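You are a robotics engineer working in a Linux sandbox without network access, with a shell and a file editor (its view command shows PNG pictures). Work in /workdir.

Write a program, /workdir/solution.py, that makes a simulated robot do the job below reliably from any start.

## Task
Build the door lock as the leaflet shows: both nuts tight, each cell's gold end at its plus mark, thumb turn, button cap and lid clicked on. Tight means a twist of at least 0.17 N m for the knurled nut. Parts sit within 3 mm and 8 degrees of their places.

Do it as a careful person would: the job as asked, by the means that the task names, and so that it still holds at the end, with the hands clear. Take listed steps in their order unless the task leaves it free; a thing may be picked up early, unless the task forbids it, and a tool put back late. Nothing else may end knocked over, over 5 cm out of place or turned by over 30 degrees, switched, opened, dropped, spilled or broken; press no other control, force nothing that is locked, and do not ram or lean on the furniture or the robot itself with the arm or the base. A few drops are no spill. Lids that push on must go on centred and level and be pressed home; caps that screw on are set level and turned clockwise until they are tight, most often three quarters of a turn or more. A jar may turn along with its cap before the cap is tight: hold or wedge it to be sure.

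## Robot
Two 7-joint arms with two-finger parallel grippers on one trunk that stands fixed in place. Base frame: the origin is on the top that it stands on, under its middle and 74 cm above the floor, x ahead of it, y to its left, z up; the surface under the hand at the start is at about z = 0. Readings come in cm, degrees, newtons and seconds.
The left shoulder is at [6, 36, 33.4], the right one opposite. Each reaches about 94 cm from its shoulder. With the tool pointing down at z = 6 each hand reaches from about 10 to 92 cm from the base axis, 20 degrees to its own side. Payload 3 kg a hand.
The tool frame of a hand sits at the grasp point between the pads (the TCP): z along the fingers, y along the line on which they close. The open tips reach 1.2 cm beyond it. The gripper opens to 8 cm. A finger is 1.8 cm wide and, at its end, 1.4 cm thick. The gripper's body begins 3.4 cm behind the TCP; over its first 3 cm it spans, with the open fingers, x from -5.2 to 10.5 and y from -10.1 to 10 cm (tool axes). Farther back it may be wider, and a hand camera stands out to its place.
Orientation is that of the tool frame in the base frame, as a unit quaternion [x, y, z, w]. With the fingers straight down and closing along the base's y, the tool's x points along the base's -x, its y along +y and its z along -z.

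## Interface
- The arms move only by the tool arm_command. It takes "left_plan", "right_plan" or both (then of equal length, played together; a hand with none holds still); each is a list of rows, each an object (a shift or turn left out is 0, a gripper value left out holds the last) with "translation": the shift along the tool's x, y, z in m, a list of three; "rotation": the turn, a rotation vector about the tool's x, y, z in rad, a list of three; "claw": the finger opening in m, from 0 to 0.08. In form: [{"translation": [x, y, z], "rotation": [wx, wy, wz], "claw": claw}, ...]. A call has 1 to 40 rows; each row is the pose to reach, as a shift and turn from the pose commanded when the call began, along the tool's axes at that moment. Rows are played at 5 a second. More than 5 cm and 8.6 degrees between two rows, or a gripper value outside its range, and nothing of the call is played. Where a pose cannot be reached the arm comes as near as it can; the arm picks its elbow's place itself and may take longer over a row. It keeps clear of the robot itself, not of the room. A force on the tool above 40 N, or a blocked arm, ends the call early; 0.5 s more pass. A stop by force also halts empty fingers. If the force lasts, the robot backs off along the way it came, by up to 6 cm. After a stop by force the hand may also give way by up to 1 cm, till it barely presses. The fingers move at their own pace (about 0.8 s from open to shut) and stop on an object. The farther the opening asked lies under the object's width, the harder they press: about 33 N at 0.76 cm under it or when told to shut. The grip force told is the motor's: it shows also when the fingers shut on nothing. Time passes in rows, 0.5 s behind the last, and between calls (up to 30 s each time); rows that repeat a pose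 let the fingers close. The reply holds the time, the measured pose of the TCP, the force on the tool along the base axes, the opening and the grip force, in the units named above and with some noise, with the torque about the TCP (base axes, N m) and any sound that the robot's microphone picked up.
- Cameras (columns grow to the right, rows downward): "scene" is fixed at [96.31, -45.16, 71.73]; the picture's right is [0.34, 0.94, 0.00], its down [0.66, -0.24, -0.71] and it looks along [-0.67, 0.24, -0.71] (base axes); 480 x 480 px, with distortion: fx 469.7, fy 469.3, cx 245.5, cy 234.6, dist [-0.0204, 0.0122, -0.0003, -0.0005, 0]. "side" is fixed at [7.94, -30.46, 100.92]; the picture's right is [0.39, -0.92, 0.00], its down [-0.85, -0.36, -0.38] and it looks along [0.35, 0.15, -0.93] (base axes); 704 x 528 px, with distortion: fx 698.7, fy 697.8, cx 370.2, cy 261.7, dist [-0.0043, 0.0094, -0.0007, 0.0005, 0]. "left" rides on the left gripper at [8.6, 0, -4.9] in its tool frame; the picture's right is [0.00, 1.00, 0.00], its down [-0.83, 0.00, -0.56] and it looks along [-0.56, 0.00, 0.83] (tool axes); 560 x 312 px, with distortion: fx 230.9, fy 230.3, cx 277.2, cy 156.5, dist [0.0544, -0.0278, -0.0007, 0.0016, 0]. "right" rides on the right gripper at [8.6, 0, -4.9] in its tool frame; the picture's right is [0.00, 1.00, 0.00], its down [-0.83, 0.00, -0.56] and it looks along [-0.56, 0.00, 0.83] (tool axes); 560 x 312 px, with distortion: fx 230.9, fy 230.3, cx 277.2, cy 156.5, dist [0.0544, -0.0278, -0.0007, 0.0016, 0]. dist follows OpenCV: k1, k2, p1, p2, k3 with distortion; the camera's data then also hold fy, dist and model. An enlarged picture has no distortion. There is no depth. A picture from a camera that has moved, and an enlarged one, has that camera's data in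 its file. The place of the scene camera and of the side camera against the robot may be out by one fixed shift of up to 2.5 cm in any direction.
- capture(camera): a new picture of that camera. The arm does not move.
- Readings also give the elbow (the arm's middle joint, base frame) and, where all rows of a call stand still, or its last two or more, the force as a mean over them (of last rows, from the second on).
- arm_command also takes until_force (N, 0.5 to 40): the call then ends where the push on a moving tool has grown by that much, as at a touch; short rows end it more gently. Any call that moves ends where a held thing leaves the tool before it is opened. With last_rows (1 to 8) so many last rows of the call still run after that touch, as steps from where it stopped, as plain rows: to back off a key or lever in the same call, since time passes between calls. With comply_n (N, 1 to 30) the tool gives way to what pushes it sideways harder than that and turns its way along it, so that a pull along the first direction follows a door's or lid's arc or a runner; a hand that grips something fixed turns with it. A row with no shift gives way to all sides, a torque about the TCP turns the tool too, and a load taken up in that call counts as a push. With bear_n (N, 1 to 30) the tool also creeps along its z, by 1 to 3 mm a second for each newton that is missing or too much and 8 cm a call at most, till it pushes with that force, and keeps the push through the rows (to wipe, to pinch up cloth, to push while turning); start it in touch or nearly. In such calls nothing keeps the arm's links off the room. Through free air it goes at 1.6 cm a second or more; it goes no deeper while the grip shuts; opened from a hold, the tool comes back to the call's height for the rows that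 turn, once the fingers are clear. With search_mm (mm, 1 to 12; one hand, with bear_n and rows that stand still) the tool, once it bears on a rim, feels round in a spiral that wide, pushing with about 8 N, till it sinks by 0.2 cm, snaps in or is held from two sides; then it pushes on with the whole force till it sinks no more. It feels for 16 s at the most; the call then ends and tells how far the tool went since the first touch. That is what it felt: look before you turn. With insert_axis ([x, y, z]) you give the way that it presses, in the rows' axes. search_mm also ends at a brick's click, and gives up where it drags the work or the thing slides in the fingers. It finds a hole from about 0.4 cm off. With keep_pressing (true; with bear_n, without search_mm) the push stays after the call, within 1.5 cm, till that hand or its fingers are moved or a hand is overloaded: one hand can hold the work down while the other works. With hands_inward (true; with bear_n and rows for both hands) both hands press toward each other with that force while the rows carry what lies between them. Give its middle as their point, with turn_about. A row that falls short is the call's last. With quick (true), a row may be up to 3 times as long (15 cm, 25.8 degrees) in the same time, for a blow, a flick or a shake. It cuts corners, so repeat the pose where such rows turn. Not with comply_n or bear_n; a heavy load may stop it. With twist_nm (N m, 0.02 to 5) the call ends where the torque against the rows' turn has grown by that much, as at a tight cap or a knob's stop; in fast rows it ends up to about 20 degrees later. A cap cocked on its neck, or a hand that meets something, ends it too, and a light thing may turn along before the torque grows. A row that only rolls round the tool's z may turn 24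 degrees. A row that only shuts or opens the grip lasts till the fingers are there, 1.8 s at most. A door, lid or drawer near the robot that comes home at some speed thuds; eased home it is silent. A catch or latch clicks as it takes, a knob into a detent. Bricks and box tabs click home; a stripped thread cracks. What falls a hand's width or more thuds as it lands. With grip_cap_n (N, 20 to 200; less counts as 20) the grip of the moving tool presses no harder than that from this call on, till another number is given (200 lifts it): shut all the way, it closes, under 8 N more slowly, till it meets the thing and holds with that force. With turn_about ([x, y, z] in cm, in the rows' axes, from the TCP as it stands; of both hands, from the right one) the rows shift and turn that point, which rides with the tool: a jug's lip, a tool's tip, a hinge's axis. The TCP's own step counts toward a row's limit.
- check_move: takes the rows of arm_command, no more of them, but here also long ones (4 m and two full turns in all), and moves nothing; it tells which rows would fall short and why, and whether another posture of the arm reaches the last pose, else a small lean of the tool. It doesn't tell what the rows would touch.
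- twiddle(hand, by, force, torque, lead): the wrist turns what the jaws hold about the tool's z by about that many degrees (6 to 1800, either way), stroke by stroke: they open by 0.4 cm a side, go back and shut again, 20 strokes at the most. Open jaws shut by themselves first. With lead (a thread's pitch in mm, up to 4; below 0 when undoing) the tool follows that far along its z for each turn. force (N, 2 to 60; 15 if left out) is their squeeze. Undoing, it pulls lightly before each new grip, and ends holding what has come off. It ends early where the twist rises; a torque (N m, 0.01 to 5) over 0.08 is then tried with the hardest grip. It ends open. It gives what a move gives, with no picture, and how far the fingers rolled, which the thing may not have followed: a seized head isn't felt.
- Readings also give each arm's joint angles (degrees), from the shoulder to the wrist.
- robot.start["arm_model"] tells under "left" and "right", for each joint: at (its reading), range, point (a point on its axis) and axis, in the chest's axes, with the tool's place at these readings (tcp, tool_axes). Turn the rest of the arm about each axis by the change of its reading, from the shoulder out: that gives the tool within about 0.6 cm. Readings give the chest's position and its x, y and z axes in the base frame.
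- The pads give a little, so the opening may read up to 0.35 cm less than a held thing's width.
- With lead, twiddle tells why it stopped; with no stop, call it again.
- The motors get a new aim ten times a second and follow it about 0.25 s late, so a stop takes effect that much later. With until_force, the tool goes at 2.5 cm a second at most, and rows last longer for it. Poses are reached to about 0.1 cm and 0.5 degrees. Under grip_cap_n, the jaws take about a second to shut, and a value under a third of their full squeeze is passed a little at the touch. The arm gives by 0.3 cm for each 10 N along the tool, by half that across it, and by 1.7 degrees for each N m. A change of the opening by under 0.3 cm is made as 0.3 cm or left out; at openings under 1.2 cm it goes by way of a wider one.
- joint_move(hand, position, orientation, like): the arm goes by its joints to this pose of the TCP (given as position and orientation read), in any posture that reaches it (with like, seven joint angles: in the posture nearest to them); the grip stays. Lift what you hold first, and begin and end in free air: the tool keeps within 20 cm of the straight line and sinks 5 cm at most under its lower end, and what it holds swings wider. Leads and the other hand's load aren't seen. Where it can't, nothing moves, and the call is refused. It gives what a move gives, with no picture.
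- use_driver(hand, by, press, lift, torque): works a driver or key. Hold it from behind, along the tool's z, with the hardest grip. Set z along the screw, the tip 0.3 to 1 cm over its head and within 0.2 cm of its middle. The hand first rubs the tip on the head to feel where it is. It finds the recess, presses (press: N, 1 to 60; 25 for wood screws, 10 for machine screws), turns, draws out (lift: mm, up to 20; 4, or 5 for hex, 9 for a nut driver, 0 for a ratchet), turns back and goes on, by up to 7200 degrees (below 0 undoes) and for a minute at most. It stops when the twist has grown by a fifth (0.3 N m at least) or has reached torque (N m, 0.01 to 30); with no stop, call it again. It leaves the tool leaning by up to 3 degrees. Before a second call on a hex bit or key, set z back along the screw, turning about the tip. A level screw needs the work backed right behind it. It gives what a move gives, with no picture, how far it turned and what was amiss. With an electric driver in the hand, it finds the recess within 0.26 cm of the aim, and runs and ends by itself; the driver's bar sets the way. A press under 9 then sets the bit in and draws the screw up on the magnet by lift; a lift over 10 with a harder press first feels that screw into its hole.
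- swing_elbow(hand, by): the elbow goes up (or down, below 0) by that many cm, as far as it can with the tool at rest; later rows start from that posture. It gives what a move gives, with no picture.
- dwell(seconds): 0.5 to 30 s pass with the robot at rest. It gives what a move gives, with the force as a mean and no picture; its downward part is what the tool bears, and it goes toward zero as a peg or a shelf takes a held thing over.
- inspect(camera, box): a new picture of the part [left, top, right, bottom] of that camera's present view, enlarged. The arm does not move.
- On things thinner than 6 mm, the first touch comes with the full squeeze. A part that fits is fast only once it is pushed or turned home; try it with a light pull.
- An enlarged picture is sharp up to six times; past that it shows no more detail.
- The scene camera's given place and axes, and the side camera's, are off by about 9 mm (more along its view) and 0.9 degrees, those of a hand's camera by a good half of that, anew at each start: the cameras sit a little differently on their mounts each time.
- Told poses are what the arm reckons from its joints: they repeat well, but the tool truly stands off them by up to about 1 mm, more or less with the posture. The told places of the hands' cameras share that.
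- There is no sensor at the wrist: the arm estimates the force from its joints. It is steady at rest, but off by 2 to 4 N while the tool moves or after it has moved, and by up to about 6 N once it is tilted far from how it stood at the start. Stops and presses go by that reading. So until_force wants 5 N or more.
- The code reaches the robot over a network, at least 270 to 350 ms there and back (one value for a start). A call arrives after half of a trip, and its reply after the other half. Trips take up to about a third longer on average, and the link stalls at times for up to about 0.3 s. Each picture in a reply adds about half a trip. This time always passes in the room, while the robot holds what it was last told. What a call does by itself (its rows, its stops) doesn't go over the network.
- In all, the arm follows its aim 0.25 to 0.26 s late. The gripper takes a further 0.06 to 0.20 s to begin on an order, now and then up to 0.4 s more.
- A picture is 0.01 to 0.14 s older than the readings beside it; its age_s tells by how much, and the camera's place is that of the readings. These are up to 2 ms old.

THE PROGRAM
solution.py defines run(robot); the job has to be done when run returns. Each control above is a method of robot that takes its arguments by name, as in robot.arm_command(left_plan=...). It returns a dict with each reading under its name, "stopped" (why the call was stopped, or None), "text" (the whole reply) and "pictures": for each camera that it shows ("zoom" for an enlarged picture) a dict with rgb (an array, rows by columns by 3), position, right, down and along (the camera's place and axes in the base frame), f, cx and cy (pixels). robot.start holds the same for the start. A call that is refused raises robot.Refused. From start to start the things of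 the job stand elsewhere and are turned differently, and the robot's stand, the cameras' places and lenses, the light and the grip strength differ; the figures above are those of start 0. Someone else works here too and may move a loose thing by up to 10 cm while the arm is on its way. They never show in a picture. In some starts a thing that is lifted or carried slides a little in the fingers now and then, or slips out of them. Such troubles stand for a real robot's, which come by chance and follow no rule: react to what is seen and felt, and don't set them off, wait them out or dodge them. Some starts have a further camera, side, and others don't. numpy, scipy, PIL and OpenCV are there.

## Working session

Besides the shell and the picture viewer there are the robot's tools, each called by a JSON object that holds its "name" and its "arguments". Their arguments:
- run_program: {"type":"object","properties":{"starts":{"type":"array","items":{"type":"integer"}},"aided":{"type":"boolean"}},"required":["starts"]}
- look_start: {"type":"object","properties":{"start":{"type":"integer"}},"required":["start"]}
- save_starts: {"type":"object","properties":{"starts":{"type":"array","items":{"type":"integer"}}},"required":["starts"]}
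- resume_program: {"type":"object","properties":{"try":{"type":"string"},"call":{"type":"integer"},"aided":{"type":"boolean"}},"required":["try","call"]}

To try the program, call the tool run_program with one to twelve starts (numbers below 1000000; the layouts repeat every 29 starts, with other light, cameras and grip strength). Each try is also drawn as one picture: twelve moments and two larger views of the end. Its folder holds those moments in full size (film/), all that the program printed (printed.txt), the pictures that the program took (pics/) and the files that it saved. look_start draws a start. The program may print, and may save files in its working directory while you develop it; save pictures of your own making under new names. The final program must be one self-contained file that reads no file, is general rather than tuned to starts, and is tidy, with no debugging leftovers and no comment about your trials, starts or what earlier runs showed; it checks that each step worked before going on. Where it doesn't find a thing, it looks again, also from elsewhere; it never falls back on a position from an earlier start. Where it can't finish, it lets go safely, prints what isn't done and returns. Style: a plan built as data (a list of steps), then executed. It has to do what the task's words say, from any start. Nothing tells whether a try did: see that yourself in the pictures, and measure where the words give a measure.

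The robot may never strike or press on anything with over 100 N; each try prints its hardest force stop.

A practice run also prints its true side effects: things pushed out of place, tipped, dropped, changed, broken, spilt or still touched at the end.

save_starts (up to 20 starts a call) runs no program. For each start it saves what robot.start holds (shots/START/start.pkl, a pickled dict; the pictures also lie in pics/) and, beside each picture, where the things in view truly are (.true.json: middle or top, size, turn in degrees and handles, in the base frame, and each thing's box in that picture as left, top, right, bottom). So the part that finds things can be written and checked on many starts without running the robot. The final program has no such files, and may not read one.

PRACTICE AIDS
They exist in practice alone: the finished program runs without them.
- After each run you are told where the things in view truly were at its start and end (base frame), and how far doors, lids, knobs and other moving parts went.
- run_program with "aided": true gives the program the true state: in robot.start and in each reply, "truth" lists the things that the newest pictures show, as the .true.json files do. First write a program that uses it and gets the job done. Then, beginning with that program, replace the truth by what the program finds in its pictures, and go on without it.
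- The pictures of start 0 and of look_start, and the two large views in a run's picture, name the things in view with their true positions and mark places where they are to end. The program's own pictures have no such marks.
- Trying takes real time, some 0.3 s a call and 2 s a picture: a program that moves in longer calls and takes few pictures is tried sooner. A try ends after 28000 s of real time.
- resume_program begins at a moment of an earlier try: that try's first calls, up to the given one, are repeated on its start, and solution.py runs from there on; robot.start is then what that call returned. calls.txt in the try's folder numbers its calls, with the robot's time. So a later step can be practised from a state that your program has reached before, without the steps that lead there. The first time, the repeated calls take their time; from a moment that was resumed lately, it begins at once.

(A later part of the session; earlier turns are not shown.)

```bash
cd /workdir; cat runs/013*/printed.txt | cut -c1-200
```

```text
0: base [0.75, 0.39, 0.37, 0.93]
0: leaflet [(0.42, [2.0, 26.0, 1.3]), (0.63, [2.3, 27.3, 2.8])]
8: calibrated left [-0.32 0.15 0.10 -0.17 0.61 0.21] [31.25 -16.38 -0.00] -44.99 -0.15 0.81 0.61 0.90
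8: plus [1.00 0.25 0.25 1.00 1.00 0.25 0.25 1.00]
9:   hit rack 1.56
10: examine rack [35.18 0.58 0.00] 127.34 0.40 0.51 False 
10:   hit rack 1.54
11: examine rack [32.99 3.46 -0.00] 127.33 0.64 0.52 True 
11:   hit lid 0.98
12: examine lid [43.27 -10.38 0.07] 139.07 0.86 0.92 True TRUE [-0.13 0.02 0.07] 0 tilt 0
12:   hit cell 0.92
13: examine cell [45.53 0.38 -0.00] 59.40 0.94 0.98 True TRUE [-0.07 0.08 -0.00] -1 tilt 0
13:   hit cell 0.86
14: examine cell [37.92 8.21 0.01] -147.20 0.98 0.92 True TRUE [-0.08 0.01 0.01] -0 tilt 0
14:   hit bolt 0.83
15: examine bolt [28.67 -31.23 -0.01] -140.22 0.79 0.73 True TRUE [-0.03 0.07 -0.06] -1 tilt 0
15:   hit buzzer 0.82
16: examine buzzer [48.33 -23.82 -0.00] 0.02 0.26 0.78 False FALSE [2.43 5.08 -0.05] -3 tilt 0
16:   hit buzzer 0.79
17: examine buzzer [48.83 -23.30 -0.00] -0.01 0.20 0.80 False FALSE [2.93 5.60 -0.05] -3 tilt 0
17:   hit cell 0.76
18: examine cell [36.38 -1.16 0.37] -52.50 0.98 0.65 True TRUE [-0.02 0.14 -0.13] 0 tilt 7
18:   hit cover 0.52
19: examine cover [45.89 1.12 -0.00] -131.61 0.13 0.34 False FALSE [-3.61 52.42 -0.05] 24 tilt 0
19:   hit cell 0.47
20: examine cell [35.73 -2.19 0.00] -91.19 0.25 0.59 False FALSE [-0.67 -0.89 -0.50] -38 tilt 7
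35: calibrated right [-0.29 -0.32 0.22 -0.38 0.02 0.52] [31.33 -16.41 0.00] -44.94 -0.04 0.87 0.66 0.89
35: plus [1.00 0.25 0.25 1.00 1.00 0.25 0.25 1.00]
36:   hit nut 0.75
37: examine nut [33.17 11.65 0.00] 0.02 0.26 0.55 False FALSE [-17.93 48.85 0.00] -4 tilt 0
37:   hit cell 0.54
38: examine cell [32.49 13.32 0.00] -159.40 0.66 0.48 True TRUE [0.09 -0.18 0.00] 1 tilt 0
39: station right [-14.85 0.72 0.70] 50.50
40:   hit motor 1.00
41: examine motor [9.86 4.75 0.00] -37.36 0.80 1.00 True TRUE [0.05 -0.03 -0.05] -0 tilt 0
41:   hit large gear 1.00
42: examine large gear [14.55 -2.89 0.01] 0.38 0.78 0.99 True TRUE [0.05 0.01 0.01] 0 tilt 0
42:   hit board 0.93
43: examine board [12.41 -10.25 0.02] -30.20 0.78 0.96 True TRUE [0.11 -0.05 0.02] -0 tilt 0
43:   hit small gear 0.90
44: examine small gear [14.26 10.20 0.00] -0.07 0.83 1.00 True TRUE [0.06 -0.00 0.00] -1 tilt 0
44:   hit buzzer 0.73
45: examine buzzer [3.73 -25.66 -0.00] 0.06 0.08 0.28 False FALSE [-42.17 3.24 -0.05] -3 tilt 0
45:   hit buzzer 0.73
46: examine buzzer [2.44 -25.91 -0.00] 0.02 0.10 0.26 False FALSE [-43.46 2.99 -0.05] -3 tilt 0
46:   hit buzzer 0.72
47: examine buzzer [4.42 -25.52 -0.00] -0.04 0.12 0.32 False FALSE [-41.48 3.38 -0.05] -3 tilt 0
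47:   hit thumb turn 0.56
48: examine thumb turn [4.46 -25.40 -0.00] 11.04 0.18 0.29 False FALSE [-45.34 -0.60 -0.00] 57 tilt 0
48:   hit cover 0.50
49: examine cover [42.26 8.18 0.00] -96.12 0.14 0.53 False FALSE [-7.24 59.48 -0.05] 60 tilt 0
51: station right [19.09 0.69 0.70] 60.90
52:   hit thumb turn 1.00
53: examine thumb turn [49.87 -24.75 0.01] 134.59 0.95 0.91 True TRUE [0.07 0.05 0.01] 1 tilt 0
53:   hit button cap 1.00
54: examine button cap [52.50 -29.42 0.01] 0.09 0.74 1.00 True TRUE [0.10 -0.02 0.01] -5 tilt 0
54:   hit nut 0.98
55: examine nut [51.13 -37.20 0.01] -3.76 0.93 1.00 True TRUE [0.03 0.00 0.01] 7 tilt 0
55:   hit buzzer 0.98
56: examine buzzer [52.54 -44.03 0.00] -0.45 0.25 0.98 False FALSE [6.64 -15.13 -0.05] -3 tilt 0
56:   hit buzzer 0.97
57: examine buzzer [49.31 -45.63 0.00] 0.06 0.20 0.96 False FALSE [3.41 -16.73 -0.05] -3 tilt 0
57:   hit buzzer 0.97
58: examine buzzer [49.66 -44.94 -0.00] -0.00 0.02 1.00 False FALSE [3.76 -16.04 -0.05] -3 tilt 0
62: station right [-38.19 -1.37 0.70] 72.50
64: examine board [12.33 -10.15 -0.00] -30.26 0.76 0.35 False TRUE [0.03 0.05 -0.00] -0 tilt 0
64:   hit buzzer 0.91
65: examine buzzer [-1.03 5.80 -0.00] 0.08 0.09 0.41 False FALSE [-46.93 34.70 -0.05] -3 tilt 0
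65:   hit buzzer 0.86
66: examine buzzer [1.57 5.69 -0.00] -0.05 0.12 0.70 False FALSE [-44.33 34.59 -0.05] -3 tilt 0
72: station right [40.31 0.67 0.70] 89.70
73:   hit nut 1.00
74: examine nut [65.89 -31.76 0.01] -0.50 0.80 1.00 True TRUE [-0.01 0.04 0.01] -1 tilt 0
74:   hit cover 0.98
75: examine cover [49.52 -51.26 -0.04] -155.97 0.77 0.93 True TRUE [0.02 0.04 -0.09] 0 tilt 0
75:   hit buzzer 0.87
76: examine buzzer [45.95 -28.91 -0.00] -0.55 1.00 0.77 True TRUE [0.05 -0.01 -0.05] -4 tilt 0
86: station left [-29.72 -18.35 0.70] 113.40
87:   hit board 0.89
88: examine board [12.24 -10.14 0.02] -30.32 0.92 0.91 True TRUE [-0.06 0.06 0.02] -0 tilt 0
88: DONE True [] 113.40 cpu 12.28
0: base [0.49, 0.47, 0.42, 0.53]
6: base [0.51, 0.45, 0.77, 0.53]
6: leaflet [(0.22, [1.5, -5.6, 18.6]), (0.53, [1.5, 25.8, 1.8]), (0.39, [1.4, 27.0, -2.2])]
Traceback (most recent call last):
  File "solution.py", line 1601, in run
    for h in sorted(HANDS,key=lambda h:norm(b.arms[h].at[:2,3]-b.base.xy)): b.calibrate(b.arms[h])
                                                                            ~~~~~~~~~~~^^^^^^^^^^^
  File "solution.py", line 1338, in calibrate
    self.go_look(self.base.at[:3, 3], (23, 27), [arm.name])
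    ~~~~~~~~~~~~^^^^^^^^^^^^^^^^^^^^^^^^^^^^^^^^^^^^^^^^^^^
  File "solution.py", line 1226, in go_look
    self.go(self.arms[hand], q)
    ~~~~~~~^^^^^^^^^^^^^^^^^^^^
  File "solution.py", line 1210, in go
    self.park(self.arms[OTHER[arm.name]])
    ~~~~~~~~~^^^^^^^^^^^^^^^^^^^^^^^^^^^^
  File "solution.py", line 1207, in park
    arm.travel(self.room.parked[arm.name])
    ~~~~~~~~~~^^^^^^^^^^^^^^^^^^^^^^^^^^^^
  File "solution.py", line 534, in travel
    reply = self.link.call('joint_move', hand=self.name, position=T[:3, 3].tolist(),
  File "solution.py", line 1566, in _logged
    CALLS[0]+=1; r=_call(self,control,**k)
                   ~~~~~^^^^^^^^^^^^^^^^^^
  File "solution.py", line 579, in call
    raise Trouble(f'{control} was refused: {refusal}') from None
<run_path>.Trouble: joint_move was refused: it found no way there; nothing moved
```

```bash
cd /workdir; ls; wc -l src/*.py exp/*.py; cat build.py; cat src/a_geom.py src/b_arm.py
```

```text
build.py
colours.py
dev.py
exp
fitparts.py
fitplate.py
fitplate2.py
fitplate3.py
lay.py
lib.py
m9.pkl
montage.py
o1.txt
o2.txt
ortho.py
pics
plate0.pkl
plate_cam.pkl
plate_tool.pkl
plates.pkl
runs
shots
show.py
showplan.sh
solution.py
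spots.pkl
src
start0
t_a.py
t_align.py
t_align2.py
t_an.py
t_an2.py
t_an3.py
t_an4.py
t_an5.py
t_arm.py
t_arm2.py
t_base.py
t_bias.py
t_cal.py
t_cal2.py
t_cover.py
t_fing.py
t_fing2.py
t_fit.py
t_leaf.py
t_mount.py
t_plan.py
t_plates.py
t_rack.py
t_spot.py
t_spot2.py
t_spread.py
t_why.py
truth.py
view
xlib.py
  220 src/a_geom.py
  134 src/b_arm.py
  227 src/c_motion.py
  159 src/d_shapes.py
  249 src/e_vision.py
   53 src/f_bench.py
  132 src/g_carry.py
  189 src/h_look.py
   35 src/i_steps.py
  157 src/j_work.py
   24 exp/common.py
   39 exp/dev.py
    2 exp/m.py
   21 exp/t1.py
   25 exp/t2.py
   17 exp/t3.py
   23 exp/t4.py
   11 exp/t5.py
 1717 total
"""build.py [extra files...]: solution.py = src/[a-z]_*.py (only those up to letter given by -u) + extra"""
import sys,glob
args=sys.argv[1:]; upto='z'
if args and args[0]=='-u': upto=args[1]; args=args[2:]
files=[f for f in sorted(glob.glob('/workdir/src/?_*.py')) if f.split('/')[-1][0]<=upto]+args
open('/workdir/solution.py','w').write(''.join(open(f).read() for f in files))
print(files)
"""Builds the door lock of the leaflet with two arms and their hand cameras.

Lengths are in cm and angles in degrees unless a name says otherwise. A pose is a 4 x 4 matrix.
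"""
import itertools
from contextlib import suppress
from dataclasses import dataclass, replace
from functools import cache, cached_property

import cv2
import numpy as np
from scipy import ndimage
from scipy.spatial import ConvexHull
from scipy.spatial.distance import cdist
from scipy.spatial.transform import Rotation


# ---------------------------------------------------------------- poses

def pose(xyz=(0, 0, 0), yaw=0.0):
    """A shift and a turn about z."""
    c, s = np.cos(np.radians(yaw)), np.sin(np.radians(yaw))
    return np.array([[c, -s, 0, xyz[0]], [s, c, 0, xyz[1]], [0, 0, 1, xyz[2]], [0, 0, 0, 1.0]])


def shift(x=0.0, y=0.0, z=0.0):
    return pose((x, y, z))


def twist(v):
    """The pose given by three shifts and a rotation vector."""
    T = pose(v[:3])
    T[:3, :3] = cv2.Rodrigues(np.radians(np.array(v[3:6], float)))[0]
    return T


def turn(x=0.0, y=0.0, z=0.0):
    return twist([0, 0, 0, x, y, z])


def untwist(T):
    return np.r_[T[:3, 3], Rotation.from_matrix(T[:3, :3]).as_rotvec(degrees=True)]


def inv(T):
    out = np.eye(4)
    out[:3, :3] = T[:3, :3].T
    out[:3, 3] = -T[:3, :3].T @ T[:3, 3]
    return out


def apply(T, points):
    return np.asarray(points, float) @ T[:3, :3].T + T[:3, 3]


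def yaw_of(T):
    return np.degrees(np.arctan2(T[1, 0], T[0, 0]))


def wrap(angle, period=360.0):
    return (angle + period / 2) % period - period / 2


def norm(v, axis=-1):
    return np.sqrt(np.sum(np.square(v), axis=axis))


# ---------------------------------------------------------------- shapes

class Solid:
    """A convex piece of one colour. A flat one is a mark on a face that looks along `facing`.

    The outline of a piece that is not `sharp` does not show as a clean edge.
    """

    def __init__(self, points, colour, facing=None, sharp=True):
        self.points = np.array(points, float)
        self.colour, self.sharp = colour, sharp
        self.facing = None if facing is None else np.array(facing, float)
        self._planes = None

    @property
    def planes(self):
        if self._planes is None:
            self._planes = np.unique(ConvexHull(self.points).equations.round(5), axis=0)
        return self._planes

    def moved(self, T):
        facing = None if self.facing is None else T[:3, :3] @ self.facing
        out = Solid(apply(T, self.points), self.colour, facing, self.sharp)
        if facing is None:
            out._planes = self.planes @ inv(T)
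        return out

    def skin(self, spacing):
        """Points on the surface, about `spacing` apart."""
        found = []
        for a, b, c in self.points[ConvexHull(self.points).simplices]:
            n = int(max(norm(b - a), norm(c - a)) / spacing * 1.5) + 1
            u, v = np.nonzero(np.add.outer(np.arange(n + 1), np.arange(n + 1)) <= n)
            found.append(a + np.outer(u / n, b - a) + np.outer(v / n, c - a))
        found = np.vstack(found)
        found = found[np.argsort(-norm(found - self.points.mean(0)))]
        return found[np.unique(np.round(found / spacing), axis=0, return_index=True)[1]]


def circle(x, y, z, r, n=28):
    a = np.arange(n) * 2 * np.pi / n
    r = r * (1 + (np.pi / n) ** 2 / 3)
    return np.c_[x + r * np.cos(a), y + r * np.sin(a), np.full(n, z, float)]


def block(x, y, z, colour, bevel=0.0):
    """A box between the limits x, y and z, with its edges rounded by `bevel`."""
    inner = np.array(list(itertools.product(*[(lo + bevel, hi - bevel) for lo, hi in (x, y, z)])))
    if not bevel:
        return Solid(inner, colour)
    out = np.sign(inner - inner.mean(0))
    ways = np.array([w for w in itertools.product((0, 1), repeat=3) if any(w)], float)
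    ways /= norm(ways)[:, None]
    return Solid((inner[:, None] + bevel * out[:, None] * ways).reshape(-1, 3), colour)


def rod(x, y, z, r, colour, bevel=0.0):
    """An upright cylinder between the heights z, with its top edge cut by `bevel`."""
    rings = [circle(x, y, z[0], r), circle(x, y, z[1] - bevel, r)]
    return Solid(np.vstack(rings + ([circle(x, y, z[1], r - bevel)] if bevel else [])), colour)


def disc(x, y, z, r, colour):
    return Solid(circle(x, y, z, r), colour, (0, 0, 1))


def patch(x, y, z, colour, sharp=True):
    return Solid([(u, v, z) for u in x for v in y], colour, (0, 0, 1), sharp)


def placed(solids, T):
    return [s.moved(T) for s in solids]


def blocked(eye, points, solids):
    """Which of the points are hidden from the eye by any of the solids."""
    rays = points - eye
    lengths = norm(rays)
    hidden = np.zeros(len(points), bool)
    for s in solids:
        if s.facing is not None:
            continue
        middle = s.points.mean(0) - eye
        reach = np.max(norm(s.points - eye - middle))
        near = np.flatnonzero((middle @ middle - (rays @ middle / lengths) ** 2 < reach ** 2) & ~hidden)
        if len(near):
            rate = rays[near] @ s.planes[:, :3].T
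            gap = -(s.planes[:, :3] @ eye + s.planes[:, 3] + 0.008)
            t = gap / np.where(np.abs(rate) < 1e-9, 1e-9, rate)
            enter = np.where(rate < -1e-9, t, 0).max(1)
            hidden[near] = enter < np.where(rate < -1e-9, 1, t).min(1).clip(None, 1)
    return hidden


# ---------------------------------------------------------------- pictures

class Picture:
    """A picture with the model of its camera. `at` is the camera's pose: x right, y down, z ahead.

    A hand's picture also knows the pose of the tool.
    """

    def __init__(self, data):
        self.rgb = data['rgb']
        self.height, self.width = self.rgb.shape[:2]
        self.focal = np.array([data['f'], data.get('fy', data['f'])], float)
        self.centre = np.array([data['cx'], data['cy']], float)
        self.dist = np.array(data.get('dist', np.zeros(5)), float)
        self.told = pose(data['position'])
        axes = np.column_stack([data['right'], data['down'], data['along']])
        self.told[:3, :3] = Rotation.from_matrix(axes).as_matrix()
        self.at, self.tool = self.told, None
        self.shades = {}

    @cached_property
    def light(self):
        """The picture in linear light, in which blur leaves an edge in its place."""
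        return cv2.GaussianBlur((self.rgb.astype(np.float32) / 255) ** 2.2, (0, 0), 0.7)

    def pixels(self, local):
        """Where points in the camera's own frame show."""
        xy = local[..., :2] / np.maximum(local[..., 2:], 1e-2)
        if self.dist.any():
            k1, k2, p1, p2, _ = self.dist
            x, y = xy[..., 0].clip(-3, 3), xy[..., 1].clip(-3, 3)
            r2 = np.minimum(x * x + y * y, 2.3)
            gain = 1 + k1 * r2 + k2 * r2 * r2
            xy = np.stack([x * gain + 2 * p1 * x * y + p2 * (r2 + 2 * x * x),
                           y * gain + 2 * p2 * x * y + p1 * (r2 + 2 * y * y)], -1)
        return xy * self.focal + self.centre - 0.5

    def project(self, points):
        return self.pixels(apply(inv(self.at), points))

    def inside(self, uv, border=0):
        return np.all((uv >= border) & (uv <= [self.width - 1 - border, self.height - 1 - border]), axis=-1)

    def on_level(self, uv, z):
        """The points at height z that show at these pixels."""
        K = np.array([[self.focal[0], 0, self.centre[0] - 0.5], [0, self.focal[1], self.centre[1] - 0.5], [0, 0, 1]])
        xy = cv2.undistortPoints(np.array(uv, float).reshape(-1, 1, 2), K, self.dist)[:, 0]
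        rays = np.c_[xy, np.ones(len(xy))] @ self.at[:3, :3].T
        return self.at[:3, 3] + rays * ((z - self.at[2, 3]) / np.minimum(rays[:, 2], -1e-3))[:, None]


def tone(light):
    """Brightness with the dark tones spread, for judging contrast."""
    return np.sqrt(255 * light ** (1 / 2.2) + 12)


def sample(image, uv):
    return cv2.remap(image, uv[..., 0].astype(np.float32), uv[..., 1].astype(np.float32), cv2.INTER_LINEAR,
                     borderMode=cv2.BORDER_REPLICATE)


# ---------------------------------------------------------------- the arms
# Joint angles are kept in the right arm's sense; the left arm reads its roll joints the other way.

HANDS = ('left', 'right')
OTHER = {'left': 'right', 'right': 'left'}
SHOULDER = {'left': np.array([6.0, 36.0, 33.4]), 'right': np.array([6.0, -36.0, 33.4])}
SENSE = {'left': np.array([-1, 1, -1, 1, -1, 1, -1.0]), 'right': np.ones(7)}
MIRROR = {'left': np.array([1, -1, 1.0]), 'right': np.ones(3)}
JOINT_RANGE = np.array([[-164, 164], [-99, 99], [-164, 164], [6, 174], [-164, 164], [-33, 179], [-209, 119.0]])
LIMITS = {h: np.sort(JOINT_RANGE * SENSE[h][:, None], axis=1) for h in HANDS}
LINKS = np.array([[0, 0, 0], [0, 0, 0], [0, 0, 31.6], [8.25, 0, 0], [-8.25, 0, 38.4], [0, 0, 0], [-8.8, 0, 0]])
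AXES = (2, 1, 2, 1, 2, 1, 2)
TOOL_LENGTH = 20.7
POINTING_DOWN = turn(y=180)
MOUNT = shift(8.6, 0, -4.9) @ turn(y=-34.2) @ turn(z=90)
TIP = 1.2
EMPTY_HAND = 4.0
CARRY_HEIGHT = 16.0

# Spheres (x, y, z, radius) that cover each link in its own frame; the last list is in the tool frame.
LINK_SPHERES = [
    [(0, -7.3, 0, 5.8), (0, -3, 0, 5.8), (0, -4, -7, 5.6), (0, -1, -12.5, 5.6), (0, 0, -17, 5.8)],
    [(0, 7.3, 0, 5.8), (0, 3, 0, 5.8), (0, 4, 7, 5.6), (0, 1, 12.5, 5.6), (0, 0, 17, 5.8)],
    [(0, 0, -10, 5.8), (3, 2, -4.5, 5.8), (8.25, 6, 0, 5.5), (8.25, 2, 0, 5.7)],
    [(0, -2, 0, 5.7), (0, -6, 0, 5.5), (-5.2, -2, 4.5, 5.8), (-8.25, 0, 10, 5.8)],
    [(0, 0, -23, 5.8), (0, 3, -18.5, 5.3), (0, 6.5, -14, 3.8), (0, 8.3, -10, 3.5), (0, 9.3, -6, 3.7),
     (0, 8.3, 0, 5), (0, 4.5, 0, 5.2)],
    [(0, -0.8, 0, 5.2), (-4.5, 0, -0.5, 5.2), (-8.8, 0, -4, 5), (-8.8, 0, 1, 5)],
    [(0, 0, -13, 4.8), (0, -6, -12.3, 3), (0, 0, -7, 3.5), (0, 4, -6.7, 3.3), (0, -4, -6.7, 3.3),
     (0, 7.7, -6.3, 3), (0, -7.7, -6.3, 3), (0, 7.7, -9.5, 3), (0, -7.7, -9.5, 3),
     (-4, 0, -6, 2.5), (-4, 0, -9, 2.5), (5.3, 0, -8, 1.5), (8.8, 0, -5.9, 2.5)],
]
SPHERE_LINK = np.concatenate([[k] * len(s) for k, s in enumerate(LINK_SPHERES)])
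SPHERES = np.vstack(LINK_SPHERES)
SPHERES[SPHERE_LINK == 6, 2] += TOOL_LENGTH
FOOT_SPHERES = np.array([(0, 0, 10, 5.9), (0.3, 0, 3, 7.2), (-6, 0, 5, 7.5), (-3, 5, -1, 5), (-3, -5, -1, 5),
                         (-10.5, 4.5, 0, 5.8), (-10.5, -4.5, 0, 5.8)])
MAST_SPHERES = np.array([(0, 0, 2.5, 5.6), (3, 0, 9.5, 4.4), (-2, 0, 9.5, 4.4), (-7, 0, 9.5, 4.4)]
                        + [(0.23 * (12 - z), 0, z, 2.8) for z in np.arange(14, 76, 3.5)] + [(-17, 0, 85, 13)])
STAND_SPHERES = np.vstack([MAST_SPHERES] + [FOOT_SPHERES + [*SHOULDER[h][:2], 0, 0] for h in HANDS])


def rotations(axis, angles):
    """Rotation matrices about y (axis 1) or z (axis 2)."""
    c, s = np.cos(np.radians(angles)), np.sin(np.radians(angles))
    R = np.zeros(np.shape(angles) + (3, 3))
    i, j = (2, 0) if axis == 1 else (0, 1)
    R[..., axis, axis], R[..., i, i], R[..., j, j], R[..., j, i], R[..., i, j] = 1, c, c, s, -s
    return R


def link_frames(hand, q):
    """Axes (n, 7, 3, 3) and origins (n, 7, 3) of the links for postures q (n, 7)."""
    R, p = np.eye(3), np.tile(SHOULDER[hand], (len(q), 1))
    axes, origins = [], []
    for k in range(7):
        p = p + R @ LINKS[k]
        R = R @ rotations(AXES[k], q[:, k])
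        axes.append(R)
        origins.append(p)
    return np.stack(axes, 1), np.stack(origins, 1)


def tool_pose(hand, q):
    R, p = link_frames(hand, np.array([q]))
    T = pose(p[0, 6] + TOOL_LENGTH * R[0, 6, :, 2])
    T[:3, :3] = R[0, 6]
    return T


def tool_points(hand, q):
    R, p = link_frames(hand, q)
    return p[:, 6] + TOOL_LENGTH * R[:, 6, :, 2]


def tool_at(xyz, yaw=0.0, lean=0.0):
    """The tool pointing down, camera behind it as seen along `yaw`, tips leant toward the camera's side."""
    return pose(xyz, yaw) @ POINTING_DOWN @ turn(y=lean)


def postures(hand, T, step=4.0):
    """All postures that give this tool pose, for rolls of the last joint `step` apart."""
    q7 = np.tile(np.arange(*LIMITS[hand][6], step), 2)
    branch = np.repeat([1, -1], len(q7) // 2)
    R6 = T[:3, :3] @ rotations(2, -q7)
    back = SHOULDER[hand] - (apply(T, [0, 0, -TOOL_LENGTH]) - R6 @ LINKS[6])
    upper, fore = LINKS[2] + LINKS[3], LINKS[4]
    with np.errstate(invalid='ignore'):
        bend = np.arccos((norm(back) ** 2 - upper @ upper - fore @ fore) / (2 * norm(upper) * norm(fore)))
        q4 = np.degrees(bend + np.arctan2(upper[0], upper[2]) - np.arctan2(fore[0], fore[2]))
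        v4 = -(rotations(1, -q4) @ upper + fore)
        v6 = np.einsum('nji,nj->ni', R6, back)
        q6 = np.degrees(branch * np.arccos(v4[:, 2] / np.hypot(v6[:, 0], v6[:, 2])) - np.arctan2(v6[:, 0], v6[:, 2]))
    v5 = np.einsum('nij,nj->ni', rotations(1, q6), v6)
    q5 = np.degrees(np.arctan2(0, v4[:, 0]) - np.arctan2(v5[:, 1], v5[:, 0]))
    R3 = R6 @ rotations(1, -q6) @ rotations(2, -q5) @ rotations(1, -q4)
    q1 = np.degrees(np.arctan2(R3[:, 1, 2], R3[:, 0, 2]))
    q2 = np.degrees(np.arccos(R3[:, 2, 2].clip(-1, 1)))
    q3 = np.degrees(np.arctan2(R3[:, 2, 1], -R3[:, 2, 0]))
    q = np.vstack([np.c_[wrap(np.c_[q1 + flip, sign * q2, q3 + flip, q4, q5, q6]), q7]
                   for sign, flip in ((1, 0), (-1, 180))])
    return q[limit_room(hand, q) > 0]


def limit_room(hand, q):
    return np.minimum(q - LIMITS[hand][:, 0], LIMITS[hand][:, 1] - q).min(-1)


def follow(hand, q, T, steps=4):
    """The postures through which the least joint motion takes the tool straight to T."""
    start = tool_pose(hand, q)
    path = [np.array(q, float)]
    for k in range(1, steps + 1):
        goal, q = between(start, T, k / steps), path[-1].copy()
        for _ in range(3):
            R, p = (a[0] for a in link_frames(hand, q[None]))
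            tcp = p[6] + TOOL_LENGTH * R[6, :, 2]
            axes = R[np.arange(7), :, AXES]
            J = np.c_[np.cross(axes, tcp - p), 30 * axes].T
            miss = np.r_[goal[:3, 3] - tcp, 30 * cv2.Rodrigues(goal[:3, :3] @ R[6].T)[0][:, 0]]
            q += np.degrees(J.T @ np.linalg.solve(J @ J.T + 0.01 * np.eye(6), miss))
        path.append(q)


def between(A, B, share):
    return A @ twist(untwist(inv(A) @ B) * share)


def sphere_centres(hand, q):
    R, p = link_frames(hand, q)
    return np.einsum('nkij,kj->nki', R[:, SPHERE_LINK], SPHERES[:, :3] * MIRROR[hand]) + p[:, SPHERE_LINK]
```

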